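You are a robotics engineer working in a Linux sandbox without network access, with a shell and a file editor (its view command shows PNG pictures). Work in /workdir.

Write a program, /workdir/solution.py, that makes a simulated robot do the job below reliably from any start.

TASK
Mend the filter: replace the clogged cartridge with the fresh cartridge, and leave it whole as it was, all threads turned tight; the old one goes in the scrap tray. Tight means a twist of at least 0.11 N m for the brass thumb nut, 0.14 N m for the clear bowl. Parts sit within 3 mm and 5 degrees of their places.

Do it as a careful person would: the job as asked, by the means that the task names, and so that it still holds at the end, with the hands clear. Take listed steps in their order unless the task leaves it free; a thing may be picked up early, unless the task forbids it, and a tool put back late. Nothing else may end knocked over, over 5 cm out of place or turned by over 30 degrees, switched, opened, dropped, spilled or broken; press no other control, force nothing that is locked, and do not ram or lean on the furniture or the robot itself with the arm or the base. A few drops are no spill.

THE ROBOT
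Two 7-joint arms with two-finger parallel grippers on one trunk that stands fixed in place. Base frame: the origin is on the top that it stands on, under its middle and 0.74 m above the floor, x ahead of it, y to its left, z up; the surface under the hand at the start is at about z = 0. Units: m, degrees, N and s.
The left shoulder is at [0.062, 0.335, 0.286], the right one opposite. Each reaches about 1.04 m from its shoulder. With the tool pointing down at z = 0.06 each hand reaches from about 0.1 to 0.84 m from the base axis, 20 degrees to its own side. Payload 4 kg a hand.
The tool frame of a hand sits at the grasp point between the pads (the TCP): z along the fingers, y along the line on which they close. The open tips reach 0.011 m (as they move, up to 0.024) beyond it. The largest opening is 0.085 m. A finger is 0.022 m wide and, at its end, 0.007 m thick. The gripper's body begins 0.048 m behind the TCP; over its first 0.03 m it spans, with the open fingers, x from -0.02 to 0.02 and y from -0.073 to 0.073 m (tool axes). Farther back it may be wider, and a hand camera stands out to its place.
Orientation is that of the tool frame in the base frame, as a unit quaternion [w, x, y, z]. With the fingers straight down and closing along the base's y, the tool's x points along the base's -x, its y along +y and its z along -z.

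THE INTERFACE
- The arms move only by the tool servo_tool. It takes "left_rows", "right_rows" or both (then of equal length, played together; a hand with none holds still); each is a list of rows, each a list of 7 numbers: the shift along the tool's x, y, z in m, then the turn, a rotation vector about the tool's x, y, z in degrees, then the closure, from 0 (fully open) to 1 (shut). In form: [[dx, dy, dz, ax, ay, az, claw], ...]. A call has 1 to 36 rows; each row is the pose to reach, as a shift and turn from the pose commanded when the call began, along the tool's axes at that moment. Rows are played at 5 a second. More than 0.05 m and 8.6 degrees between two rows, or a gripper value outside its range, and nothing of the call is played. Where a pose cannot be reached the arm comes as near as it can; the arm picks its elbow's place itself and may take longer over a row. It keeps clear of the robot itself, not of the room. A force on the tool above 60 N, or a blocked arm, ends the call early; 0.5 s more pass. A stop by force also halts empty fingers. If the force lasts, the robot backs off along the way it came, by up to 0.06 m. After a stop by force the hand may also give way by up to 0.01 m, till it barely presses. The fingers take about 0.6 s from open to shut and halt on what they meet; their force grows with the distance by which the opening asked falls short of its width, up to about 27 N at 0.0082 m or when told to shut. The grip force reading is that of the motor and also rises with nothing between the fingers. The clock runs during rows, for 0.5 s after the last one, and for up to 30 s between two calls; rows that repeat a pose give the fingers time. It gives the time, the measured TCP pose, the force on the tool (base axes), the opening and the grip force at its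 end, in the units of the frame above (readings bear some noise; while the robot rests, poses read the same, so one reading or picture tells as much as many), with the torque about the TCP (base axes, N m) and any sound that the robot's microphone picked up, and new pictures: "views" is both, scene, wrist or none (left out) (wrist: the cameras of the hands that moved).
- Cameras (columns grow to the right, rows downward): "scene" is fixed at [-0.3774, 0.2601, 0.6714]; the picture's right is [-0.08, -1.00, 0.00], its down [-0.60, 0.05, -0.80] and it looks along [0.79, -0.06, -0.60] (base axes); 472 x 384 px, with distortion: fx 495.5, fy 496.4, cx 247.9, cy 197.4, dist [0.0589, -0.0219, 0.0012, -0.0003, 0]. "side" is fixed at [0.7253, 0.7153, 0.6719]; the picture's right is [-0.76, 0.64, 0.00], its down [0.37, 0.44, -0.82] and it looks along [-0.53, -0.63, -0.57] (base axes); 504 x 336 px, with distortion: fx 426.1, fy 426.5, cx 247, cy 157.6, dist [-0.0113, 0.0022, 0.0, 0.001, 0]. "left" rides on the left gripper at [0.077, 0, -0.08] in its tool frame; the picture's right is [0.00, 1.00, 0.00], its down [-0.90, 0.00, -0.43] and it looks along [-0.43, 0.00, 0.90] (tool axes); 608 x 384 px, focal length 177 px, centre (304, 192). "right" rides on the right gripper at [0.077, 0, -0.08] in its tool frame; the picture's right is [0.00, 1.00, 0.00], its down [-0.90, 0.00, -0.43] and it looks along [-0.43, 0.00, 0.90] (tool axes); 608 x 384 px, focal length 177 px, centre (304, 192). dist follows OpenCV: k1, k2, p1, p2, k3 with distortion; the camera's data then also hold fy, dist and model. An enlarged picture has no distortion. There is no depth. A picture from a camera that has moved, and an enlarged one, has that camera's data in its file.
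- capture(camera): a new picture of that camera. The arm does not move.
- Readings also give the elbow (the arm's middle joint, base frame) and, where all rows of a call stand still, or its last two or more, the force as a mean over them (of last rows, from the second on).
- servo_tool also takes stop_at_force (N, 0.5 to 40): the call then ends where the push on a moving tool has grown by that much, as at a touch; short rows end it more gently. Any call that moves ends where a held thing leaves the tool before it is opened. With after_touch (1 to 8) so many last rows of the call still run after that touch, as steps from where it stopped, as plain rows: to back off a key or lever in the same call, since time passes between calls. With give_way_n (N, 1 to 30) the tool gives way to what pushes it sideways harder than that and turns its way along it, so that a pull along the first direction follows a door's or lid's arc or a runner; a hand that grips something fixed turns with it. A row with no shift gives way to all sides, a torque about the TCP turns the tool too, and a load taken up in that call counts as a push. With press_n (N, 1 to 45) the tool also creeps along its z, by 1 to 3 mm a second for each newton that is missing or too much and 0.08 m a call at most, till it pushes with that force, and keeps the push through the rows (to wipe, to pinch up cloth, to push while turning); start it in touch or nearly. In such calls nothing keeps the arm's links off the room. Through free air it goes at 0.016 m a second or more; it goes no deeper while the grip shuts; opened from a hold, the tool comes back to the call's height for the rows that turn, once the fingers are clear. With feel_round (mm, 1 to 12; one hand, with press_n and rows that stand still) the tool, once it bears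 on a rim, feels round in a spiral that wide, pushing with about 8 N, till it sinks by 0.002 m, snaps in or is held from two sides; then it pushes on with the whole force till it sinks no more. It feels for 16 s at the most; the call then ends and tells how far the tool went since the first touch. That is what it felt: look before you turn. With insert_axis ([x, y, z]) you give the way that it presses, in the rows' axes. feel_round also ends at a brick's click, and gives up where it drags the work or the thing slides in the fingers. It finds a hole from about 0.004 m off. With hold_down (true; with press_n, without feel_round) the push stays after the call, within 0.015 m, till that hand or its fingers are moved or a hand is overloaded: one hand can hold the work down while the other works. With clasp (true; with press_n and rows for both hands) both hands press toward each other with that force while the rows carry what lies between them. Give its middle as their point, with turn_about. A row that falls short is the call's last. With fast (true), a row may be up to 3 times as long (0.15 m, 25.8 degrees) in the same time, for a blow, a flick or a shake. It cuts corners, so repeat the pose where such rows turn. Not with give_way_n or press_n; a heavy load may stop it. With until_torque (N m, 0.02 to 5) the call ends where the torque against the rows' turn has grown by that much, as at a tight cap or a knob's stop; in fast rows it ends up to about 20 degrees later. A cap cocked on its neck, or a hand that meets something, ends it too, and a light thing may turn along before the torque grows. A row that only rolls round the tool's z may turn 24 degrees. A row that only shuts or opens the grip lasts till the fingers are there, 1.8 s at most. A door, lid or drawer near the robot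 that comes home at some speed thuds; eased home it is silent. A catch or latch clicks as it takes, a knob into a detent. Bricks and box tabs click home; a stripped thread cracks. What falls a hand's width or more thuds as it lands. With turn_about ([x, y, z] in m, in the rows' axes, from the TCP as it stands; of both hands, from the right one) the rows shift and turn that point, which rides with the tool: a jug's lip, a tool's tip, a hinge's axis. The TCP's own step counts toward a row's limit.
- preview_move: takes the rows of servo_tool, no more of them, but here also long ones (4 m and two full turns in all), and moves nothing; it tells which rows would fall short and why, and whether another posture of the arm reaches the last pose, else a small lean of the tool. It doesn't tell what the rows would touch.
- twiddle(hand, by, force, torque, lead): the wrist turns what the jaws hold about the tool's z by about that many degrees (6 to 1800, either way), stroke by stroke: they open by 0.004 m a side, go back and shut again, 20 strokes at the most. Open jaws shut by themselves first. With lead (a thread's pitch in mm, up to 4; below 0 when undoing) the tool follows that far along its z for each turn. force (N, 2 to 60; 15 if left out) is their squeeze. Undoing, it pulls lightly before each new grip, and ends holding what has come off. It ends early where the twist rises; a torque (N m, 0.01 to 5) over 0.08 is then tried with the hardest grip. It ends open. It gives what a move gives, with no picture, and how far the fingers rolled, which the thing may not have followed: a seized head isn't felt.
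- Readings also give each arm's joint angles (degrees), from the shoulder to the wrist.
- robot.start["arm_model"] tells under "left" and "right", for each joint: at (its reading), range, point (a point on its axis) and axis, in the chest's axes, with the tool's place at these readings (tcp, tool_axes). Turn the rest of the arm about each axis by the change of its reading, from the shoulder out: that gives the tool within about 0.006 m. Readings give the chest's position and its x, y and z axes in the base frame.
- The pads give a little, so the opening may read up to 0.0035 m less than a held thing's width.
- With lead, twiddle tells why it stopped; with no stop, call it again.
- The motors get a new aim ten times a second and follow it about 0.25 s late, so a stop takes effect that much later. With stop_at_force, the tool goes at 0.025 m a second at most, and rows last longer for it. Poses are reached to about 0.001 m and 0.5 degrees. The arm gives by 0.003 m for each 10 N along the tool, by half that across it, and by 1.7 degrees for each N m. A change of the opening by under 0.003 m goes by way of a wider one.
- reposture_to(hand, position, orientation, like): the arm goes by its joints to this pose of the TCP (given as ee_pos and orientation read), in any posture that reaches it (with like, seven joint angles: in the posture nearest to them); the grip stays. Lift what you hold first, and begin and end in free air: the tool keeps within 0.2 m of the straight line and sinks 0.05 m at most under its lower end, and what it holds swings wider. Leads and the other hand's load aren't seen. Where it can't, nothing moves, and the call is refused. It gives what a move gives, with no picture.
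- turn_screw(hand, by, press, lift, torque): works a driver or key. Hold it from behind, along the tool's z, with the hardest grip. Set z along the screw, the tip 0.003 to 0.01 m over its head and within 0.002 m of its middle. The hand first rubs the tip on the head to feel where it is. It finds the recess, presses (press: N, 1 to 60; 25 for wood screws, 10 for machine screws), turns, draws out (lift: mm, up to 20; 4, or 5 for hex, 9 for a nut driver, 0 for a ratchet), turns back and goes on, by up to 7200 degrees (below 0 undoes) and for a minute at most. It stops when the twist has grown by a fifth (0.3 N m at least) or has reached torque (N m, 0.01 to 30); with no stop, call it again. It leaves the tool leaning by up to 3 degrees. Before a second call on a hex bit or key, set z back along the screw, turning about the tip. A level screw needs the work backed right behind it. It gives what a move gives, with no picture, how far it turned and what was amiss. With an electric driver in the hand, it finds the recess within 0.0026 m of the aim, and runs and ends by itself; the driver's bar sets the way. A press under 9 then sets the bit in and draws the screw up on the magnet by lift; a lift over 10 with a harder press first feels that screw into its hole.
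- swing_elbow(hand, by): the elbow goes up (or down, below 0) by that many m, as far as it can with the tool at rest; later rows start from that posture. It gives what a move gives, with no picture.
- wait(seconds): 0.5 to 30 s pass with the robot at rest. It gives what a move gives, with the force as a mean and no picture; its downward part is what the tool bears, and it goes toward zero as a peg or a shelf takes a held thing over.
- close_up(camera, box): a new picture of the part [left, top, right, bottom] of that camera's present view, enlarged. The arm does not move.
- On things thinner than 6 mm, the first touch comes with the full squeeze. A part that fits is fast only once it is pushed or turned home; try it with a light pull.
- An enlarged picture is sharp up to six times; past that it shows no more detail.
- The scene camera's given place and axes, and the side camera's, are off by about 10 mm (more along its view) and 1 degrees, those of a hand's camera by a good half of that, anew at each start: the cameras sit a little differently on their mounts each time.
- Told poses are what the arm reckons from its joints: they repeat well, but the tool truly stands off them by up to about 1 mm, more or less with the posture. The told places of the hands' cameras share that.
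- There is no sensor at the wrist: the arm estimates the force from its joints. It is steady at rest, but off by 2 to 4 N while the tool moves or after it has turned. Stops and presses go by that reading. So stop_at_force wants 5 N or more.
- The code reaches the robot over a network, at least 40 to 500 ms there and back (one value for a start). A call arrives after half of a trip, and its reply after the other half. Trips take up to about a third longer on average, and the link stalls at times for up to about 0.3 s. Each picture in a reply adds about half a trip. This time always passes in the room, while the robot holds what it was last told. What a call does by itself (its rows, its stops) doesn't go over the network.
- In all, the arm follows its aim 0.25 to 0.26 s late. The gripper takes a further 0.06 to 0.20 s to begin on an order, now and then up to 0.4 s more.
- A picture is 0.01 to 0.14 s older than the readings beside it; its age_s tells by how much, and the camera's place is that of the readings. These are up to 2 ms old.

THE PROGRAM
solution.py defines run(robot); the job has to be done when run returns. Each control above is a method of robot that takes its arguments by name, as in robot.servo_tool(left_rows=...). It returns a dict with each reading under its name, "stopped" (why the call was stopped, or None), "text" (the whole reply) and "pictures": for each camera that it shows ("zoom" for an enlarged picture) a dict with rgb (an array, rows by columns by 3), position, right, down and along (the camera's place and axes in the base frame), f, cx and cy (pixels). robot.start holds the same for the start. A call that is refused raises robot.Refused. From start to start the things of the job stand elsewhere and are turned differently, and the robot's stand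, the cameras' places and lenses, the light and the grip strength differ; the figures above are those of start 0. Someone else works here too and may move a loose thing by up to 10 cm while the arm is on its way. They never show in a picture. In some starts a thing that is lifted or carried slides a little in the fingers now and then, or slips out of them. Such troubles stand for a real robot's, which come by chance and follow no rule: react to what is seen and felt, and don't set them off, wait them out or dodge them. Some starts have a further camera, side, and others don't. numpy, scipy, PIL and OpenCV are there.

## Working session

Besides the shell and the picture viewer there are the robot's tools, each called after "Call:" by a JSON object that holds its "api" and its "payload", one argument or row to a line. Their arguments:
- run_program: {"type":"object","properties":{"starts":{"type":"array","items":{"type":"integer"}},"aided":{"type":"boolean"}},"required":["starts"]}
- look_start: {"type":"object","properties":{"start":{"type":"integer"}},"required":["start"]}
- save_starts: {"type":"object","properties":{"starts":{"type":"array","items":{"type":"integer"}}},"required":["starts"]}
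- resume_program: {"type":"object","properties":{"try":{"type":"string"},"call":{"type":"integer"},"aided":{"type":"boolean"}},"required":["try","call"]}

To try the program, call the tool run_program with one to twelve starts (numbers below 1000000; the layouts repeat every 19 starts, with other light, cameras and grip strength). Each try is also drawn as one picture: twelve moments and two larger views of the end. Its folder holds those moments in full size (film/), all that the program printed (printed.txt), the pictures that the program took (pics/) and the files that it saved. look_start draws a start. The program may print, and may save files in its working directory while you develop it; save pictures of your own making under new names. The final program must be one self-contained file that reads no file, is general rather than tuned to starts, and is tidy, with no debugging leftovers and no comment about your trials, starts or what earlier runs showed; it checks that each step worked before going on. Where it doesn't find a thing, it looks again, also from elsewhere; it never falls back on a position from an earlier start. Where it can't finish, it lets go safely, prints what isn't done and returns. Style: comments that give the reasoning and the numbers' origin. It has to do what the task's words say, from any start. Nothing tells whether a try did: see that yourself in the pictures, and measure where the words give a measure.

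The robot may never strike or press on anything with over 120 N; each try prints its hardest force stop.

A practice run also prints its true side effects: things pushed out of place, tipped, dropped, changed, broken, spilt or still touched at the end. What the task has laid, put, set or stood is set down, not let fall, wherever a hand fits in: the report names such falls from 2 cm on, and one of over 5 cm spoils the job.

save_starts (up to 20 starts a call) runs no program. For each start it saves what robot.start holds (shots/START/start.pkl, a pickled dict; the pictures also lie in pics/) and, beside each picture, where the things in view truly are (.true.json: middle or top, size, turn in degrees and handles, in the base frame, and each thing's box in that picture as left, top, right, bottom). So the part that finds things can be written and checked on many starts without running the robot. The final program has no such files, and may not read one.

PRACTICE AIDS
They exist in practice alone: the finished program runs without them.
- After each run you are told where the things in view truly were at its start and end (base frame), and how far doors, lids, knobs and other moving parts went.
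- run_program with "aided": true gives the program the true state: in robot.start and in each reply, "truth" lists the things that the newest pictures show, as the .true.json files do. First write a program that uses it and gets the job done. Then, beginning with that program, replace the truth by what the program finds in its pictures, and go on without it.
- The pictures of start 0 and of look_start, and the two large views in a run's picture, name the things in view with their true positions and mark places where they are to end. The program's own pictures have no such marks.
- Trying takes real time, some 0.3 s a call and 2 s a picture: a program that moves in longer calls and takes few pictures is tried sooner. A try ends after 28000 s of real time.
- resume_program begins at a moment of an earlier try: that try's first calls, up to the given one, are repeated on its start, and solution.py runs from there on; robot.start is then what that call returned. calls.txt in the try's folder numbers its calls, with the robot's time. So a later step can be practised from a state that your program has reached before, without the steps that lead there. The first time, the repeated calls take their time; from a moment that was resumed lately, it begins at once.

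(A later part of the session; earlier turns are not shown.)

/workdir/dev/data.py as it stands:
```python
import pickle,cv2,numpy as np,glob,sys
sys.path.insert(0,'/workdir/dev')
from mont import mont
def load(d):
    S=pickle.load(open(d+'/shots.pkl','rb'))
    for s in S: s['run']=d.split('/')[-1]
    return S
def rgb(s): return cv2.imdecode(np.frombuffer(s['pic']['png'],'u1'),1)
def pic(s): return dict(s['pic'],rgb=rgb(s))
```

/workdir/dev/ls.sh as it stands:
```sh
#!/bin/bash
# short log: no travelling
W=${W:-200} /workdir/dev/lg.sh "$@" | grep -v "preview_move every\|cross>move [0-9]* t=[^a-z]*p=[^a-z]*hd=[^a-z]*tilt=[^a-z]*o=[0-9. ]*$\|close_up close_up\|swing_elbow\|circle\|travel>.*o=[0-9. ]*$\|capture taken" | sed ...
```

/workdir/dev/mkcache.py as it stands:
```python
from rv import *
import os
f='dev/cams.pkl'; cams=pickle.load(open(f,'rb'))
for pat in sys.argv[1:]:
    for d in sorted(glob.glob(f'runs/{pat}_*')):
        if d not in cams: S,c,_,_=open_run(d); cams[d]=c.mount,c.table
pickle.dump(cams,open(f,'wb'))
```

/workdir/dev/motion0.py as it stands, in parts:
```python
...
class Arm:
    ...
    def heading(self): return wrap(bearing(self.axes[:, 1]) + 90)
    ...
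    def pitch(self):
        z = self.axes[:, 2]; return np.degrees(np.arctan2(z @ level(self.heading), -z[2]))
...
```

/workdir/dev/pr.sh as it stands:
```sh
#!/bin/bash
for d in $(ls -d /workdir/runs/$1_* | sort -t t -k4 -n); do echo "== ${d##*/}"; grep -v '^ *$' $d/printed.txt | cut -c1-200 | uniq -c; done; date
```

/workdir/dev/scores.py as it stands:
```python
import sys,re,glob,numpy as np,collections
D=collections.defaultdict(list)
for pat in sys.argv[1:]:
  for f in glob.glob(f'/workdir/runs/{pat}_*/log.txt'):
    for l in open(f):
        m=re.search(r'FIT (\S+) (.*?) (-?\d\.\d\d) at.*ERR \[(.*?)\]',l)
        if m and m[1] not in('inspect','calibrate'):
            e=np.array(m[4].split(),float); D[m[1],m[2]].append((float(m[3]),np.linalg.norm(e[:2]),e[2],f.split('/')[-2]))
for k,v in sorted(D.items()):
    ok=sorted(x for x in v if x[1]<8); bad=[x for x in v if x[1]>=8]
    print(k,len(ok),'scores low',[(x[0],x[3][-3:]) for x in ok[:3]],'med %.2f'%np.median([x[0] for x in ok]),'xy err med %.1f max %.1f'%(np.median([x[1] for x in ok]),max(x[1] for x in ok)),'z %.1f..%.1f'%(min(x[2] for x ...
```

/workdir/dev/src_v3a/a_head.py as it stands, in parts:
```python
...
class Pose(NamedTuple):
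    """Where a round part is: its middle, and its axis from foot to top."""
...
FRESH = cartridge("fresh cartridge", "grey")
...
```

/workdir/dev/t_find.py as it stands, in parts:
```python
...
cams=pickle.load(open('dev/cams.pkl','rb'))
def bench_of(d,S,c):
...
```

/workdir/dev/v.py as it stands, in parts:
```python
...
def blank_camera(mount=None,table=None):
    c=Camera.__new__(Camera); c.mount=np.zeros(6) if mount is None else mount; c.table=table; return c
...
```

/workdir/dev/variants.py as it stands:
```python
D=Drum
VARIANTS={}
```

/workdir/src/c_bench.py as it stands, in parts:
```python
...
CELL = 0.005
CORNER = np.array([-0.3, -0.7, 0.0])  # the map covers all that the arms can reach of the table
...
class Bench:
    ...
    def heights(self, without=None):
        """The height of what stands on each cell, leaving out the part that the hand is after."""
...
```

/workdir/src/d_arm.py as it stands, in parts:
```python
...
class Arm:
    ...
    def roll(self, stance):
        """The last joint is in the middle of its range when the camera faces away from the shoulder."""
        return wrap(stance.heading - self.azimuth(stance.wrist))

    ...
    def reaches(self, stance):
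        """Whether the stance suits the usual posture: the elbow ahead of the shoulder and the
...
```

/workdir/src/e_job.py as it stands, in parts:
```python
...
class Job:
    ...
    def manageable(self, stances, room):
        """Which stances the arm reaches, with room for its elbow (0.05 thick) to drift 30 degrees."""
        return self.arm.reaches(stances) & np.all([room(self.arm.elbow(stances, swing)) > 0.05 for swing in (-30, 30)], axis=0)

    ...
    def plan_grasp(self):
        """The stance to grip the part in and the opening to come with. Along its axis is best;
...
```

Call:
{"api": "run_program", "payload": {
  "starts": [19,20,21,22,23,24,25,26,27,28,29,36],
  "aided": true
}}

```text
start 19: the program ran to its end; ended at 1192 s after 568 calls; force stops 0; side effects: none; picture: runs/017_start19/film.png
truly, at the start (base frame, m): fresh cartridge middle [0.086, 0.113, 0.026], turned -34.0 degrees; brass thumb nut middle [0.223, 0.074, 0.106], turned -135.0 degrees; clear bowl middle [0.223, 0.074, 0.087], turned -135.0 degrees; clogged cartridge middle [0.223, 0.074, 0.072], turned -135.0 degrees; scrap tray top [0.407, 0.244, 0.004], turned -135.0 degrees; leaflet middle [0.424, -0.057, 0.133], turned -148.0 degrees; scrap tray middle [0.407, 0.244, 0.02], turned -135.0 degrees
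truly, at the end (base frame, m): fresh cartridge middle [0.223, 0.074, 0.072], turned 86.0 degrees; brass thumb nut middle [0.223, 0.074, 0.106], turned 98.0 degrees; clear bowl middle [0.223, 0.074, 0.087], turned -49.0 degrees; clogged cartridge middle [0.403, 0.238, 0.021], turned 46.0 degrees; scrap tray top [0.407, 0.244, 0.004], turned -135.0 degrees; leaflet middle [0.424, -0.057, 0.133], turned -148.0 degrees; scrap tray middle [0.407, 0.244, 0.02], turned -135.0 degrees

start 20: the program ran to its end; ended at 858 s after 454 calls; force stops 0; side effects: none; picture: runs/017_start20/film.png
truly, at the start (base frame, m): fresh cartridge middle [0.096, 0.011, 0.026], turned -60.0 degrees; brass thumb nut middle [0.223, 0.074, 0.106], turned -135.0 degrees; clear bowl middle [0.223, 0.074, 0.087], turned -135.0 degrees; clogged cartridge middle [0.223, 0.074, 0.072], turned -135.0 degrees; scrap tray top [0.407, 0.244, 0.004], turned -135.0 degrees; leaflet middle [0.412, -0.109, 0.133], turned -137.0 degrees; scrap tray middle [0.407, 0.244, 0.02], turned -135.0 degrees
truly, at the end (base frame, m): fresh cartridge middle [0.223, 0.074, 0.072], turned 19.0 degrees; brass thumb nut middle [0.223, 0.074, 0.106], turned 100.0 degrees; clear bowl middle [0.223, 0.074, 0.087], turned -102.0 degrees; clogged cartridge middle [0.41, 0.241, 0.021], turned 45.0 degrees; scrap tray top [0.407, 0.245, 0.004], turned -135.0 degrees; leaflet middle [0.412, -0.109, 0.133], turned -137.0 degrees; scrap tray middle [0.407, 0.245, 0.02], turned -135.0 degrees

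start 21: the program ran to its end; ended at 834 s after 413 calls; force stops 0; side effects: none; picture: runs/017_start21/film.png
truly, at the start (base frame, m): fresh cartridge middle [0.212, 0.01, 0.026], turned -160.0 degrees; brass thumb nut middle [0.205, 0.11, 0.106], turned -90.0 degrees; clear bowl middle [0.205, 0.11, 0.087], turned -90.0 degrees; clogged cartridge middle [0.205, 0.11, 0.072], turned -90.0 degrees; scrap tray top [0.215, 0.36, 0.004], turned -90.0 degrees; leaflet middle [0.471, 0.089, 0.133], turned -77.0 degrees; scrap tray middle [0.215, 0.36, 0.02], turned -90.0 degrees
truly, at the end (base frame, m): fresh cartridge middle [0.205, 0.11, 0.072], turned -158.0 degrees; brass thumb nut middle [0.205, 0.11, 0.106], turned 137.0 degrees; clear bowl middle [0.205, 0.11, 0.087], turned 39.0 degrees; clogged cartridge middle [0.214, 0.344, 0.03], turned -124.0 degrees; scrap tray top [0.215, 0.36, 0.004], turned -90.0 degrees; leaflet middle [0.471, 0.089, 0.133], turned -77.0 degrees; scrap tray middle [0.215, 0.36, 0.02], turned -90.0 degrees

start 22: the program ran to its end; ended at 808 s after 427 calls; force stops 0; side effects: none; picture: runs/017_start22/film.png
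truly, at the start (base frame, m): fresh cartridge middle [0.075, 0.112, 0.026], turned 133.0 degrees; brass thumb nut middle [0.223, 0.074, 0.106], turned -135.0 degrees; clear bowl middle [0.223, 0.074, 0.087], turned -135.0 degrees; clogged cartridge middle [0.223, 0.074, 0.072], turned -135.0 degrees; scrap tray top [0.407, 0.244, 0.004], turned -135.0 degrees; leaflet middle [0.419, -0.083, 0.133], turned -117.0 degrees; scrap tray middle [0.407, 0.244, 0.02], turned -135.0 degrees
truly, at the end (base frame, m): fresh cartridge middle [0.224, 0.074, 0.072], turned -159.0 degrees; brass thumb nut middle [0.223, 0.074, 0.106], turned -105.0 degrees; clear bowl middle [0.223, 0.074, 0.087], turned 167.0 degrees; clogged cartridge middle [0.411, 0.244, 0.03], turned -141.0 degrees; scrap tray top [0.407, 0.244, 0.004], turned -135.0 degrees; leaflet middle [0.419, -0.083, 0.133], turned -117.0 degrees; scrap tray middle [0.407, 0.244, 0.02], turned -135.0 degrees

start 23: the program ran to its end; ended at 885 s after 379 calls; force stops 0; side effects: none; picture: runs/017_start23/film.png
truly, at the start (base frame, m): fresh cartridge middle [0.025, -0.111, 0.026], turned 156.0 degrees; brass thumb nut middle [0.223, 0.074, 0.106], turned -135.0 degrees; clear bowl middle [0.223, 0.074, 0.087], turned -135.0 degrees; clogged cartridge middle [0.223, 0.074, 0.072], turned -135.0 degrees; scrap tray top [0.407, 0.244, 0.004], turned -135.0 degrees; leaflet middle [0.451, -0.108, 0.133], turned -132.0 degrees; scrap tray middle [0.407, 0.244, 0.02], turned -135.0 degrees
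truly, at the end (base frame, m): fresh cartridge middle [0.222, 0.074, 0.072], turned 124.0 degrees; brass thumb nut middle [0.223, 0.074, 0.106], turned 112.0 degrees; clear bowl middle [0.223, 0.074, 0.087], turned -69.0 degrees; clogged cartridge middle [0.411, 0.245, 0.03], turned 179.0 degrees; scrap tray top [0.407, 0.244, 0.004], turned -135.0 degrees; leaflet middle [0.451, -0.108, 0.133], turned -132.0 degrees; scrap tray middle [0.407, 0.244, 0.02], turned -135.0 degrees

start 24: the program ran to its end; ended at 859 s after 378 calls; force stops 0; side effects: none; picture: runs/017_start24/film.png
truly, at the start (base frame, m): fresh cartridge middle [0.209, 0.018, 0.026], turned 164.0 degrees; brass thumb nut middle [0.305, 0.11, 0.106], turned -90.0 degrees; clear bowl middle [0.305, 0.11, 0.087], turned -90.0 degrees; clogged cartridge middle [0.305, 0.11, 0.072], turned -90.0 degrees; scrap tray top [0.315, 0.36, 0.004], turned -90.0 degrees; scrap tray middle [0.315, 0.36, 0.02], turned -90.0 degrees; leaflet middle [0.556, 0.244, 0.133], turned -98.0 degrees
truly, at the end (base frame, m): fresh cartridge middle [0.304, 0.11, 0.072], turned -134.0 degrees; brass thumb nut middle [0.305, 0.11, 0.106], turned 148.0 degrees; clear bowl middle [0.305, 0.11, 0.087], turned 33.0 degrees; clogged cartridge middle [0.322, 0.364, 0.03], turned -107.0 degrees; scrap tray top [0.315, 0.36, 0.004], turned -90.0 degrees; leaflet middle [0.556, 0.244, 0.133], turned -98.0 degrees; scrap tray middle [0.315, 0.36, 0.02], turned -90.0 degrees

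start 25: the program ran to its end; ended at 892 s after 458 calls; force stops 0; side effects: none; picture: runs/017_start25/film.png
truly, at the start (base frame, m): fresh cartridge middle [0.203, -0.184, 0.026], turned -60.0 degrees; brass thumb nut middle [0.205, 0.11, 0.106], turned -90.0 degrees; clear bowl middle [0.205, 0.11, 0.087], turned -90.0 degrees; clogged cartridge middle [0.205, 0.11, 0.072], turned -90.0 degrees; scrap tray top [0.215, 0.36, 0.004], turned -90.0 degrees; leaflet middle [0.467, 0.041, 0.133], turned -75.0 degrees; scrap tray middle [0.215, 0.36, 0.02], turned -90.0 degrees
truly, at the end (base frame, m): fresh cartridge middle [0.206, 0.109, 0.072], turned -49.0 degrees; brass thumb nut middle [0.205, 0.11, 0.106], turned 106.0 degrees; clear bowl middle [0.205, 0.11, 0.087], turned -27.0 degrees; clogged cartridge middle [0.215, 0.344, 0.03], turned -86.0 degrees; scrap tray top [0.215, 0.375, 0.004], turned -89.0 degrees; leaflet middle [0.467, 0.041, 0.133], turned -75.0 degrees; scrap tray middle [0.215, 0.375, 0.02], turned -89.0 degrees

start 26: the program ran to its end; ended at 430 s after 203 calls; force stops 0; side effects: none; picture: runs/017_start26/film.png
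truly, at the start (base frame, m): fresh cartridge middle [0.037, 0.081, 0.026], turned 135.0 degrees; brass thumb nut middle [0.223, 0.074, 0.106], turned -135.0 degrees; clear bowl middle [0.223, 0.074, 0.087], turned -135.0 degrees; clogged cartridge middle [0.223, 0.074, 0.072], turned -135.0 degrees; scrap tray top [0.407, 0.244, 0.004], turned -135.0 degrees; leaflet middle [0.418, -0.106, 0.133], turned -137.0 degrees; scrap tray middle [0.407, 0.244, 0.02], turned -135.0 degrees
truly, at the end (base frame, m): fresh cartridge middle [0.031, 0.251, 0.017], turned -171.0 degrees; brass thumb nut middle [0.255, 0.2, 0.008], turned -34.0 degrees; clear bowl middle [0.134, 0.171, 0.041], turned -168.0 degrees; clogged cartridge middle [0.409, 0.245, 0.03], turned -150.0 degrees; scrap tray top [0.407, 0.244, 0.004], turned -135.0 degrees; leaflet middle [0.418, -0.106, 0.133], turned -137.0 degrees

start 27: the program ran to its end; ended at 934 s after 530 calls; force stops 0; side effects: none; picture: runs/017_start27/film.png
truly, at the start (base frame, m): fresh cartridge middle [0.172, 0.0, 0.026], turned 101.0 degrees; brass thumb nut middle [0.305, 0.11, 0.106], turned -90.0 degrees; clear bowl middle [0.305, 0.11, 0.087], turned -90.0 degrees; clogged cartridge middle [0.305, 0.11, 0.072], turned -90.0 degrees; scrap tray top [0.315, 0.36, 0.004], turned -90.0 degrees; leaflet middle [0.552, 0.039, 0.133], turned -96.0 degrees; scrap tray middle [0.315, 0.36, 0.02], turned -90.0 degrees
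truly, at the end (base frame, m): fresh cartridge middle [0.306, 0.111, 0.072], turned 92.0 degrees; brass thumb nut middle [0.305, 0.11, 0.106], turned 171.0 degrees; clear bowl middle [0.305, 0.11, 0.087], turned -125.0 degrees; clogged cartridge middle [0.307, 0.348, 0.03], turned 120.0 degrees; scrap tray top [0.316, 0.36, 0.004], turned -90.0 degrees; leaflet middle [0.552, 0.039, 0.133], turned -96.0 degrees; scrap tray middle [0.316, 0.36, 0.02], turned -90.0 degrees

start 28: the program ran to its end; ended at 1131 s after 682 calls; force stops 0; side effects: none; picture: runs/017_start28/film.png
truly, at the start (base frame, m): fresh cartridge middle [0.308, -0.252, 0.026], turned -67.0 degrees; brass thumb nut middle [0.205, -0.09, 0.106], turned -90.0 degrees; clear bowl middle [0.205, -0.09, 0.087], turned -90.0 degrees; clogged cartridge middle [0.205, -0.09, 0.072], turned -90.0 degrees; scrap tray top [0.215, 0.16, 0.004], turned -90.0 degrees; leaflet middle [0.495, -0.002, 0.133], turned -91.0 degrees
truly, at the end (base frame, m): fresh cartridge middle [0.205, -0.09, 0.072], turned -64.0 degrees; brass thumb nut middle [0.205, -0.09, 0.106], turned 163.0 degrees; clear bowl middle [0.205, -0.09, 0.087], turned 21.0 degrees; clogged cartridge middle [0.208, 0.159, 0.03], turned -44.0 degrees; scrap tray top [0.215, 0.16, 0.004], turned -90.0 degrees; leaflet middle [0.511, -0.003, 0.133], turned -87.0 degrees; scrap tray middle [0.215, 0.16, 0.02], turned -90.0 degrees

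start 29: the program ran to its end; ended at 782 s after 343 calls; force stops 0; side effects: none; picture: runs/017_start29/film.png
truly, at the start (base frame, m): fresh cartridge middle [0.379, 0.105, 0.026], turned 180.0 degrees; brass thumb nut middle [0.305, 0.11, 0.106], turned -90.0 degrees; clear bowl middle [0.305, 0.11, 0.087], turned -90.0 degrees; clogged cartridge middle [0.305, 0.11, 0.072], turned -90.0 degrees; scrap tray top [0.315, 0.36, 0.004], turned -90.0 degrees; leaflet middle [0.566, 0.023, 0.133], turned -83.0 degrees; scrap tray middle [0.315, 0.36, 0.02], turned -90.0 degrees
truly, at the end (base frame, m): fresh cartridge middle [0.304, 0.11, 0.072], turned 143.0 degrees; brass thumb nut middle [0.305, 0.11, 0.106], turned 163.0 degrees; clear bowl middle [0.305, 0.11, 0.087], turned -180.0 degrees; clogged cartridge middle [0.315, 0.329, 0.02], turned 15.0 degrees; scrap tray top [0.315, 0.362, 0.004], turned -90.0 degrees; leaflet middle [0.566, 0.023, 0.133], turned -83.0 degrees; scrap tray middle [0.315, 0.362, 0.02], turned -90.0 degrees

start 36: the program ran to its end; ended at 1071 s after 571 calls; force stops 0; side effects: none; picture: runs/017_start36/film.png
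truly, at the start (base frame, m): fresh cartridge middle [0.138, -0.126, 0.026], turned -72.0 degrees; brass thumb nut middle [0.205, -0.09, 0.106], turned -90.0 degrees; clear bowl middle [0.205, -0.09, 0.087], turned -90.0 degrees; clogged cartridge middle [0.205, -0.09, 0.072], turned -90.0 degrees; scrap tray top [0.215, 0.16, 0.004], turned -90.0 degrees; leaflet middle [0.454, -0.171, 0.133], turned -108.0 degrees
truly, at the end (base frame, m): fresh cartridge middle [0.205, -0.091, 0.072], turned -133.0 degrees; brass thumb nut middle [0.205, -0.09, 0.106], turned 150.0 degrees; clear bowl middle [0.205, -0.09, 0.087], turned 57.0 degrees; clogged cartridge middle [0.208, 0.162, 0.03], turned -71.0 degrees; scrap tray top [0.215, 0.16, 0.004], turned -90.0 degrees; leaflet middle [0.477, -0.174, 0.133], turned -107.0 degrees; scrap tray middle [0.215, 0.16, 0.02], turned -90.0 degrees
```

```bash
cd /workdir; dev/pr.sh 017; grep -c "leant\|blocked" runs/017_*/log.txt; python3 dev/scores.py 017
```

```text
== 017_start19
      1 STRESS steps [0, 2]
      1 STRESS drop clear bowl step 0 at [0.202 0.161 0.11 ]
      1 take off the clear bowl: it slipped out of the fingers
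      1 STRESS drop clogged cartridge step 2 at [0.336 0.19  0.159]
      1 put the clogged cartridge in the scrap tray: it slipped out of the fingers
      1 put the fresh cartridge on the filter: it is no longer where it was
      1 screw the clear bowl tight: it slipped out of the fingers
      1 screw the clear bowl tight: it is no longer where it was
      1 The filter is mended: fresh cartridge in, nut and bowl tight, old cartridge in the tray.
== 017_start20
      1 STRESS steps [2, 5]
      1 STRESS drop clogged cartridge step 2 at [0.33  0.181 0.093]
      1 put the clogged cartridge in the scrap tray: it slipped out of the fingers
      1 screw the brass thumb nut tight: it is no longer where it was
      1 STRESS drop clear bowl step 5 at [0.165 0.143 0.117]
      1 screw the clear bowl tight: it slipped out of the fingers
      1 The filter is mended: fresh cartridge in, nut and bowl tight, old cartridge in the tray.
== 017_start21
      1 STRESS steps [0, 5]
      1 STRESS drop clear bowl step 0 at [0.206 0.11  0.145]
      1 take off the clear bowl: it slipped out of the fingers
      1 STRESS drop clear bowl step 5 at [ 0.151 -0.04   0.114]
      1 screw the clear bowl tight: it slipped out of the fingers
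      1 The filter is mended: fresh cartridge in, nut and bowl tight, old cartridge in the tray.
== 017_start22
      1 STRESS steps [0, 1]
      1 STRESS drop clear bowl step 0 at [0.176 0.18  0.105]
      1 take off the clear bowl: it slipped out of the fingers
      1 take off the clear bowl: it is no longer where it was
      1 STRESS drop brass thumb nut step 1 at [0.224 0.074 0.129]
      1 take off the brass thumb nut: it slipped out of the fingers
      1 The filter is mended: fresh cartridge in, nut and bowl tight, old cartridge in the tray.
== 017_start23
      1 STRESS steps [2, 5]
      1 take off the clear bowl: it did not come to rest on the table
      1 STRESS drop clogged cartridge step 2 at [0.223 0.074 0.126]
      1 put the clogged cartridge in the scrap tray: it slipped out of the fingers
      1 STRESS drop clear bowl step 5 at [0.225 0.258 0.101]
      1 screw the clear bowl tight: it slipped out of the fingers
      1 The filter is mended: fresh cartridge in, nut and bowl tight, old cartridge in the tray.
== 017_start24
      1 STRESS steps [3, 5]
      1 STRESS drop fresh cartridge step 3 at [0.279 0.088 0.145]
      1 put the fresh cartridge on the filter: it slipped out of the fingers
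      1 STRESS drop clear bowl step 5 at [0.165 0.14  0.075]
      1 screw the clear bowl tight: it slipped out of the fingers
      1 The filter is mended: fresh cartridge in, nut and bowl tight, old cartridge in the tray.
== 017_start25
      1 STRESS steps [0, 1]
      1 STRESS drop clear bowl step 0 at [0.206 0.11  0.11 ]
      1 take off the clear bowl: stress: still between the fingers
      1 take off the clear bowl: the arm fell short of its aim
      1 STRESS drop brass thumb nut step 1 at [0.206 0.111 0.131]
      1 take off the brass thumb nut: it slipped out of the fingers
      1 The filter is mended: fresh cartridge in, nut and bowl tight, old cartridge in the tray.
== 017_start26
      1 STRESS steps [3, 4]
      1 STRESS drop fresh cartridge step 3 at [0.053 0.057 0.148]
      1 put the fresh cartridge on the filter: it slipped out of the fingers
      9 put the fresh cartridge on the filter: the arm cannot get there
      1 Stopped: could not put the fresh cartridge on the filter. Not done: put the fresh cartridge on the filter; screw the brass thumb nut tight; screw the clear bowl tight.
== 017_start27
      1 STRESS steps [2, 5]
      1 STRESS drop clogged cartridge step 2 at [0.319 0.291 0.152]
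      1 put the clogged cartridge in the scrap tray: it slipped out of the fingers
      1 put the clogged cartridge in the scrap tray: it did not come to rest in the tray
      1 STRESS drop clear bowl step 5 at [0.269 0.119 0.174]
      1 screw the clear bowl tight: it slipped out of the fingers
      1 The filter is mended: fresh cartridge in, nut and bowl tight, old cartridge in the tray.
== 017_start28
      1 STRESS steps [1, 2]
      1 STRESS drop brass thumb nut step 1 at [ 0.203 -0.086  0.134]
      1 take off the brass thumb nut: it slipped out of the fingers
      1 STRESS drop clogged cartridge step 2 at [ 0.204 -0.09   0.133]
      1 put the clogged cartridge in the scrap tray: it slipped out of the fingers
      1 put the fresh cartridge on the filter: it is not quite as it was
      1 put the fresh cartridge on the filter: it is no longer where it was
      2 screw the brass thumb nut tight: it does not sit square in the fingers
      1 The filter is mended: fresh cartridge in, nut and bowl tight, old cartridge in the tray.
== 017_start29
      1 STRESS steps [0, 2]
      1 STRESS drop clear bowl step 0 at [0.286 0.114 0.168]
      1 take off the clear bowl: it slipped out of the fingers
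      1 STRESS drop clogged cartridge step 2 at [0.308 0.154 0.15 ]
      1 put the clogged cartridge in the scrap tray: it slipped out of the fingers
      1 put the fresh cartridge on the filter: it is not quite as it was
      1 The filter is mended: fresh cartridge in, nut and bowl tight, old cartridge in the tray.
== 017_start36
      1 STRESS steps [0, 4]
      1 STRESS drop clear bowl step 0 at [ 0.21  -0.163  0.114]
      1 take off the clear bowl: it slipped out of the fingers
      1 STRESS drop brass thumb nut step 4 at [ 0.195 -0.236  0.069]
      1 screw the brass thumb nut tight: it slipped out of the fingers
      1 screw the brass thumb nut tight: it does not sit square in the fingers
      1 The filter is mended: fresh cartridge in, nut and bowl tight, old cartridge in the tray.
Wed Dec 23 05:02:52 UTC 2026
runs/017_start19/log.txt:0
runs/017_start20/log.txt:0
runs/017_start21/log.txt:0
runs/017_start22/log.txt:0
runs/017_start23/log.txt:0
runs/017_start24/log.txt:0
runs/017_start25/log.txt:0
runs/017_start26/log.txt:0
runs/017_start27/log.txt:0
runs/017_start28/log.txt:0
runs/017_start29/log.txt:0
runs/017_start36/log.txt:0
('check_hold', 'brass thumb nut') 84 scores low [(0.43, 't28'), (0.43, 't28'), (0.44, 't28')] med 0.62 xy err med 1.4 max 2.9 z -1.8..6.0 | absent []
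('check_home', 'brass thumb nut') 11 scores low [(0.76, 't27'), (0.76, 't28'), (0.77, 't20')] med 0.79 xy err med 0.8 max 1.9 z -1.7..0.4 | absent []
('check_home', 'fresh cartridge') 11 scores low [(0.29, 't36'), (0.37, 't27'), (0.39, 't28')] med 0.44 xy err med 1.2 max 2.0 z -0.6..1.2 | absent []
('confirm', 'brass thumb nut') 196 scores low [(0.2, 't28'), (0.38, 't28'), (0.42, 't36')] med 0.50 xy err med 1.4 max 6.4 z 0.0..0.0 | absent [0.0]
('confirm', 'clear bowl') 68 scores low [(0.23, 't29'), (0.27, 't29'), (0.3, 't19')] med 0.58 xy err med 1.1 max 2.5 z -0.5..0.5 | absent [0.01, 0.01]
('confirm', 'clogged cartridge') 39 scores low [(0.34, 't23'), (0.35, 't29'), (0.36, 't20')] med 0.46 xy err med 0.8 max 1.7 z -1.2..1.0 | absent []
('confirm', 'fresh cartridge') 51 scores low [(0.57, 't21'), (0.58, 't29'), (0.58, 't29')] med 0.76 xy err med 1.0 max 2.1 z 0.0..1.0 | absent [0.0, 0.02]
('locate', 'brass thumb nut') 60 scores low [(0.18, 't25'), (0.19, 't20'), (0.19, 't20')] med 0.60 xy err med 2.3 max 7.4 z -3.6..4.1 | absent []
('locate', 'clear bowl') 76 scores low [(0.09, 't27'), (0.11, 't21'), (0.11, 't25')] med 0.39 xy err med 1.5 max 7.8 z -51.7..5.8 | absent [0.38, 0.39, 0.39, 0.39, 0.4, 0.4]
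('locate', 'clogged cartridge') 44 scores low [(0.09, 't27'), (0.09, 't27'), (0.2, 't27')] med 0.53 xy err med 1.1 max 3.1 z -1.2..11.1 | absent [0.12, 0.12, 0.16, 0.16, 0.17, 0.17]
('locate', 'fresh cartridge') 36 scores low [(0.14, 't28'), (0.14, 't28'), (0.15, 't28')] med 0.71 xy err med 0.9 max 3.5 z -9.2..7.5 | absent [0.12, 0.12, 0.18, 0.18, 0.23, 0.23]
('survey', 'brass thumb nut') 9 scores low [(0.32, 't29'), (0.41, 't28'), (0.45, 't20')] med 0.54 xy err med 3.3 max 7.3 z 0.0..0.0 | absent [0.53, 0.64, 0.66]
```

```bash
cd /workdir; cat dev/lg.sh; dev/ls.sh 017_start26 165 210 | cut -c1-220; echo; grep -n "##" runs/017_start28/log.txt | head -20
```

```text
#!/bin/bash
# lg.sh RUN FROM TO : compact log
awk -v a=${2:-0} -v b=${3:-99999} '$1+0>0{n=$1+0} n>=a&&n<=b' /workdir/runs/$1/log.txt | sed 's/work>persist>//; s/<lambda>>handle>//; s/<genexpr>>attempt>//; s/head pan, tilt: \[[^]]*\]//; s/ gf=[0-9.]*//; s/dropping_travel>travel/travel/; s/ el=\[[^]]*\]//; s/stopped in row \([0-9]*\) ([a-z]* hand)/row \1/; s/brass thumb //; s/ cartridge//; s/, / /g; s/  */ /g' | ( [ -z "$Q" ] && sed 's/ q=\[[^]]*\]//' || cat ) | cut -c1-${W:-260}
 FIT locate fresh 0.11 at [0.032 0.2416 0.0277] ax [-0.04 0. 1. ] moved [-3. 2. 1.7] ERR [ 1. -9.4 10.7] tilt 90
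 FIT locate fresh 0.24 at [0.0312 0.2489 0.0226] ax [-0.25 0.63 0.74] moved [-3.8 9.3 -3.4] ERR [ 0.2 -2.1 5.6] tilt 90
 FIT locate fresh 0.11 at [0.032 0.2416 0.0277] ax [ 0.04 -0. -1. ] moved [-3. 2. 1.7] ERR [ 1. -9.4 10.7] tilt 90
 FIT locate fresh 0.24 at [0.0312 0.2489 0.0226] ax [ 0.25 -0.63 -0.74] moved [-3.8 9.3 -3.4] ERR [ 0.2 -2.1 5.6] tilt 90
 FIT locate fresh 0.71 at [0.0316 0.2518 0.0175] ax [-0.15 0.99 -0.01] moved [-3.4 1.8 -9.5] ERR [0.6 0.8 0.5] tilt 90
 FIT locate fresh 0.71 at [0.0316 0.2518 0.0175] ax [-0.16 0.99 -0.01] moved [-3.4 1.8 -9.5] ERR [0.6 0.8 0.5] tilt 90
 FIT locate fresh 0.71 at [0.0315 0.2518 0.0174] ax [-0.15 0.99 -0.01] moved [ 1.7 1.8 -9.6] ERR [0.5 0.8 0.4] tilt 90
 FIT locate fresh 0.71 at [0.0316 0.2518 0.0174] ax [-0.16 0.99 -0.01] moved [ 1.8 1.8 -9.6] ERR [0.6 0.8 0.4] tilt 90
 FIT locate fresh 0.71 at [0.0316 0.2518 0.0175] ax [ 0.15 -0.99 0.01] moved [-3.4 1.8 -9.5] ERR [0.6 0.8 0.5] tilt 90
 FIT locate fresh 0.71 at [0.0316 0.2518 0.0175] ax [ 0.16 -0.99 0.01] moved [-3.4 1.8 -9.5] ERR [0.6 0.8 0.5] tilt 90
 FIT locate fresh 0.71 at [0.0315 0.2518 0.0174] ax [ 0.15 -0.99 0.01] moved [ 1.7 1.8 -9.6] ERR [0.5 0.8 0.4] tilt 90
 FIT locate fresh 0.71 at [0.0316 0.2518 0.0174] ax [ 0.16 -0.99 0.01] moved [ 1.8 1.8 -9.6] ERR [0.6 0.8 0.4] tilt 90
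## put the fresh on the filter: the arm cannot get there
## put the fresh on the filter: the arm cannot get there
## put the fresh on the filter: the arm cannot get there
## put the fresh on the filter: the arm cannot get there
## put the fresh on the filter: the arm cannot get there
## put the fresh on the filter: the arm cannot get there
## put the fresh on the filter: the arm cannot get there
## put the fresh on the filter: the arm cannot get there
## put the fresh on the filter: the arm cannot get there
## Stopped: could not put the fresh on the filter. Not done: put the fresh cartridge on the filter; screw the nut tight; screw the clear bowl tight.

1:## STRESS steps [1, 2]
130:## STRESS drop brass thumb nut step 1 at [ 0.203 -0.086  0.134]
133:## take off the brass thumb nut: it slipped out of the fingers
246:## STRESS drop clogged cartridge step 2 at [ 0.204 -0.09   0.133]
249:## put the clogged cartridge in the scrap tray: it slipped out of the fingers
321:## put the fresh cartridge on the filter: it is not quite as it was
330:## put the fresh cartridge on the filter: it is no longer where it was
524:## screw the brass thumb nut tight: it does not sit square in the fingers
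666:## screw the brass thumb nut tight: it does not sit square in the fingers
868:## The filter is mended: fresh cartridge in, nut and bowl tight, old cartridge in the tray.
```

View /workdir/runs/017_start26/film.png

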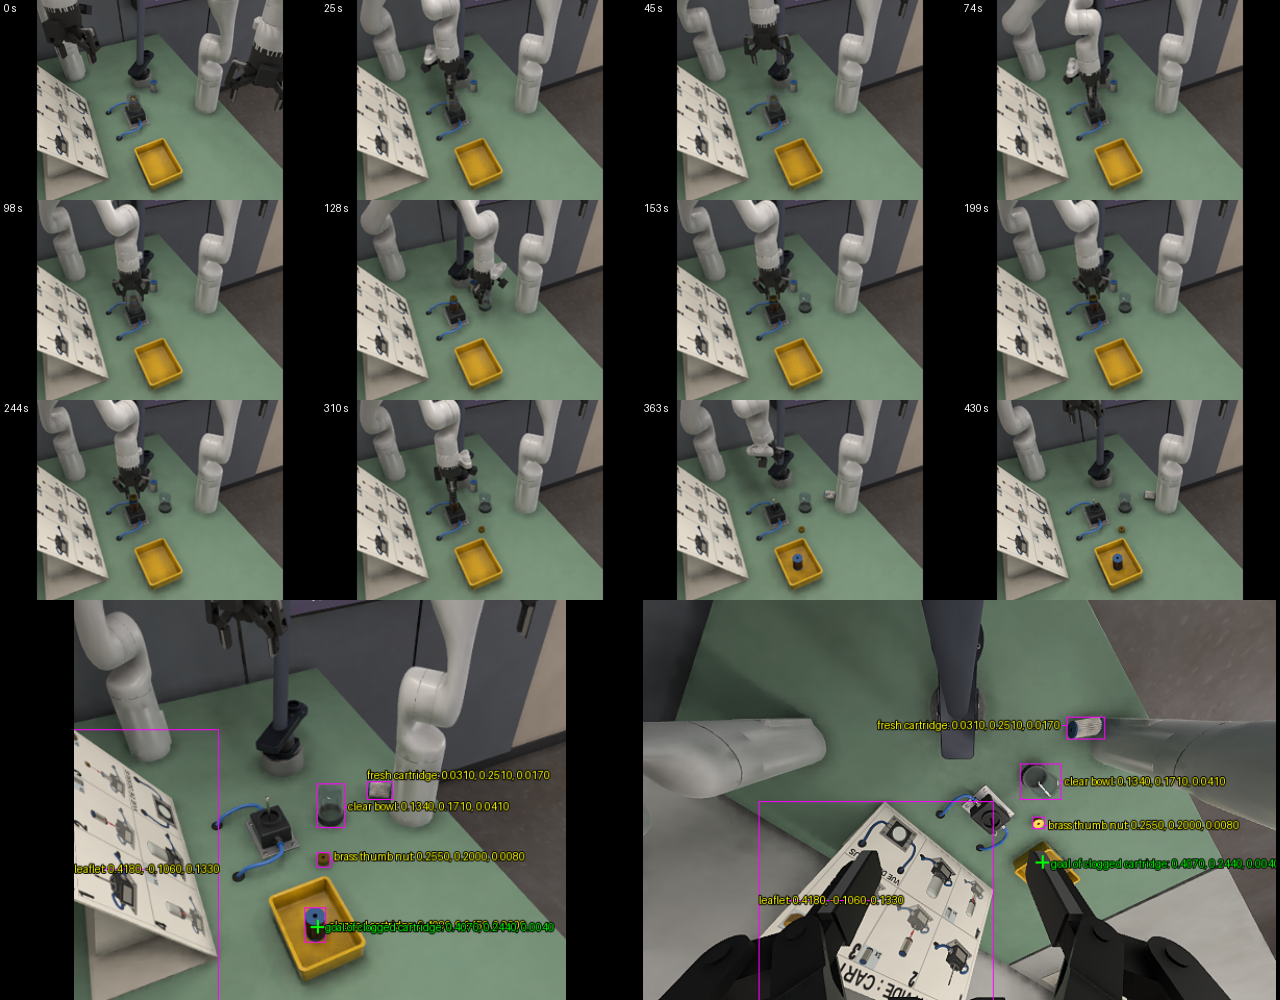

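```bash
cd /workdir; OMP_NUM_THREADS=1 python3 dev/mkcache.py 017 >/dev/null 2>&1; cat dev/rv.py dev/v.py; cat > dev/t_plan.py <<'EOF'
from t_find import *
class FakeRobot:
    def __init__(s,start): s.start=start
def job_of(d,hand='right'):
    S=load(d); c=blank_camera(*cams[d]); b=bench_of(d,S,c)
    j=Job.__new__(Job); j.bench=b; j.arm=Arm(FakeRobot(S[-1]['read']),hand); j.unlucky=[]; j.arm.can_follow=lambda p:True
    return j,S
def show(b,name,marks=()):
    h=np.clip(b.heights()/0.3,0,1); im=cv2.applyColorMap(np.uint8(np.sqrt(h)*255),cv2.COLORMAP_TURBO)
    for m in marks:
        i,k=np.rint((np.array(m)-CORNER[:2])/CELL).astype(int); im[i,k]=255
    cv2.imwrite(name,cv2.resize(im[::-1,::-1],None,fx=4,fy=4,interpolation=cv2.INTER_NEAREST))
if __name__=='__main__':
    j,S=job_of('runs/017_start26'); j.part=FRESH; j.bench.parts[FRESH]=Pose(np.array([.0316,.2518,.017]),np.array([-.15,.989,0]))
    show(j.bench,'pics/m.png',[(.0316,.2518)])
    def choose(costs,st,en,ex):
        room=j.bench.room(); print(np.isfinite(costs).sum(),j.arm.reaches(st).sum(),j.manageable(st,room).sum(),j.manageable(en,room).sum())
        for i in np.argsort(costs)[:12]: print(costs[i],st.heading[i],st.pitch[i],j.arm.reaches(st)[i],j.manageable(st,room)[i],j.manageable(en,room)[i],j.arm.roll(st)[i])
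        return 0
    j.choose=choose; j.plan_grasp()
EOF
cd /workdir; PYTHONPATH=dev OMP_NUM_THREADS=1 python3 dev/t_plan.py
```

```text
from v import *
def open_run(d):
    "shots, calibrated camera"
    S=load(d); c=blank_camera(); sv=[s for s in S if 'survey' in s['where']]
    V=[View(pic(s),c) for s in sv if not s['zoom']]; Z=[View(pic(s),c) for s in sv if s['zoom']][-8:]
    c.learn_table(V[:4]); nut=c.calibrate(Z,np.array(sv[-1]['truth'][NUT.name]['centre']))
    return S,c,V,nut
import sys,time,glob; sys.path.insert(0,'/workdir/dev')
from data import *
for f in sorted(glob.glob('/workdir/src/[a-z]_*.py')): exec(compile(open(f).read(),f,'exec'))
np.set_printoptions(precision=2,suppress=True,linewidth=200)
PARTS={p.name:p for p in (NUT,BOWL,FRESH,CLOGGED)}
def blank_camera(mount=None,table=None):
    c=Camera.__new__(Camera); c.mount=np.zeros(6) if mount is None else mount; c.table=table; return c
def draw(view,part,pose,im=None,col=(0,0,255)):
    im=view.rgb[...,::-1].copy() if im is None else im
    for d in part.drums:
        o=outline(view,d,pose.middle[None],pose.axis[None])[0]
        cv2.polylines(im,[np.clip(o*16,-1e6,1e6).astype('i4')],True,col,1,cv2.LINE_AA,4)
    return im
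def tool(s):
    h=s['hand']; w,x,y,z=s['read'][h+'_orientation']; return np.array(s['read'][h+'_ee_pos']),Rotation.from_quat([x,y,z,w]).as_matrix()Traceback (most recent call last):
  File "/workdir/dev/t_plan.py", line 1, in <module>
    from t_find import *
  File "/workdir/dev/t_find.py", line 1, in <module>
    from rv import *
  File "/workdir/dev/rv.py", line 1, in <module>
    from v import *
  File "/workdir/dev/v.py", line 2, in <module>
    from data import *
  File "/workdir/dev/data.py", line 1, in <module>
    import pickle,cv2,numpy as np,glob,sys
ModuleNotFoundError: No module named 'cv2'
```

View /workdir/pics/m.png

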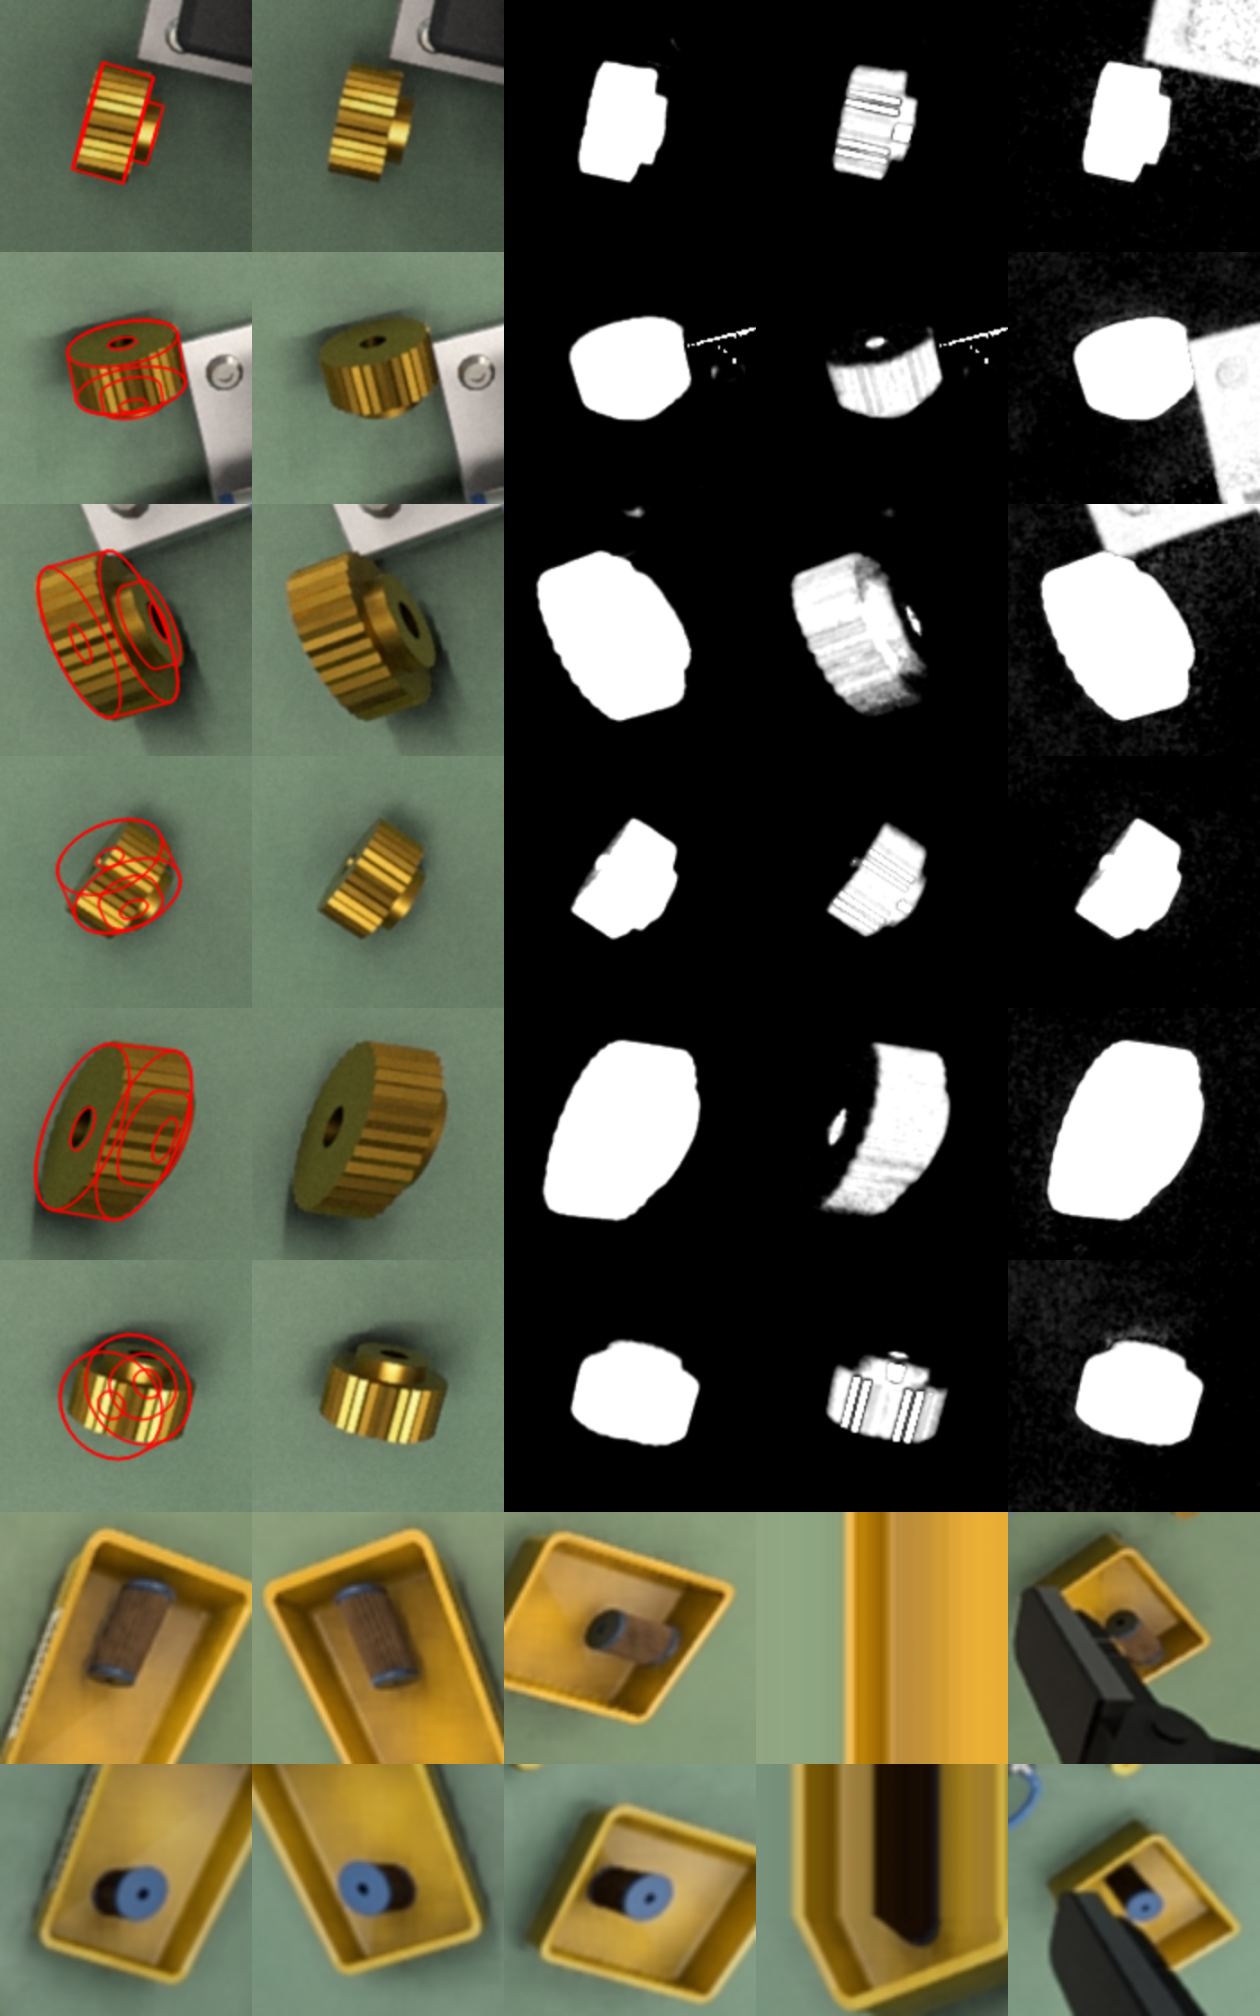

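```bash
cd /workdir; OMP_NUM_THREADS=1 python3 dev/t_plan.py
```

```text
46 831 831 814
4.188461630160993 278.62422873633784 -15 False False False -173.03270503570093
4.370423485682562 278.62422873633784 -10 False False False -173.40283980762626
4.747346528218346 98.62422873633783 40 False False False 9.320130532805251
5.220175082632624 288.62422873633784 -25 False False False -159.18628715025739
5.615500843524936 98.62422873633783 35 False False False 8.786227981088842
6.107444356262176 268.62422873633784 -10 False False False 175.5127343501947
6.158636545442111 268.62422873633784 -15 False False False 175.2605311598328
6.310097805118973 288.62422873633784 -15 False False False -161.37397610419816
6.450000074505808 278.62422873633784 -20 False False False -172.62893599731262
6.484367398797962 108.62422873633783 40 False False False 24.65654126734941
6.484367589074335 448.62422873633784 40 False False False -6.345978039962461
6.517520996464628 288.62422873633784 -20 False False False -160.32105542183933
```

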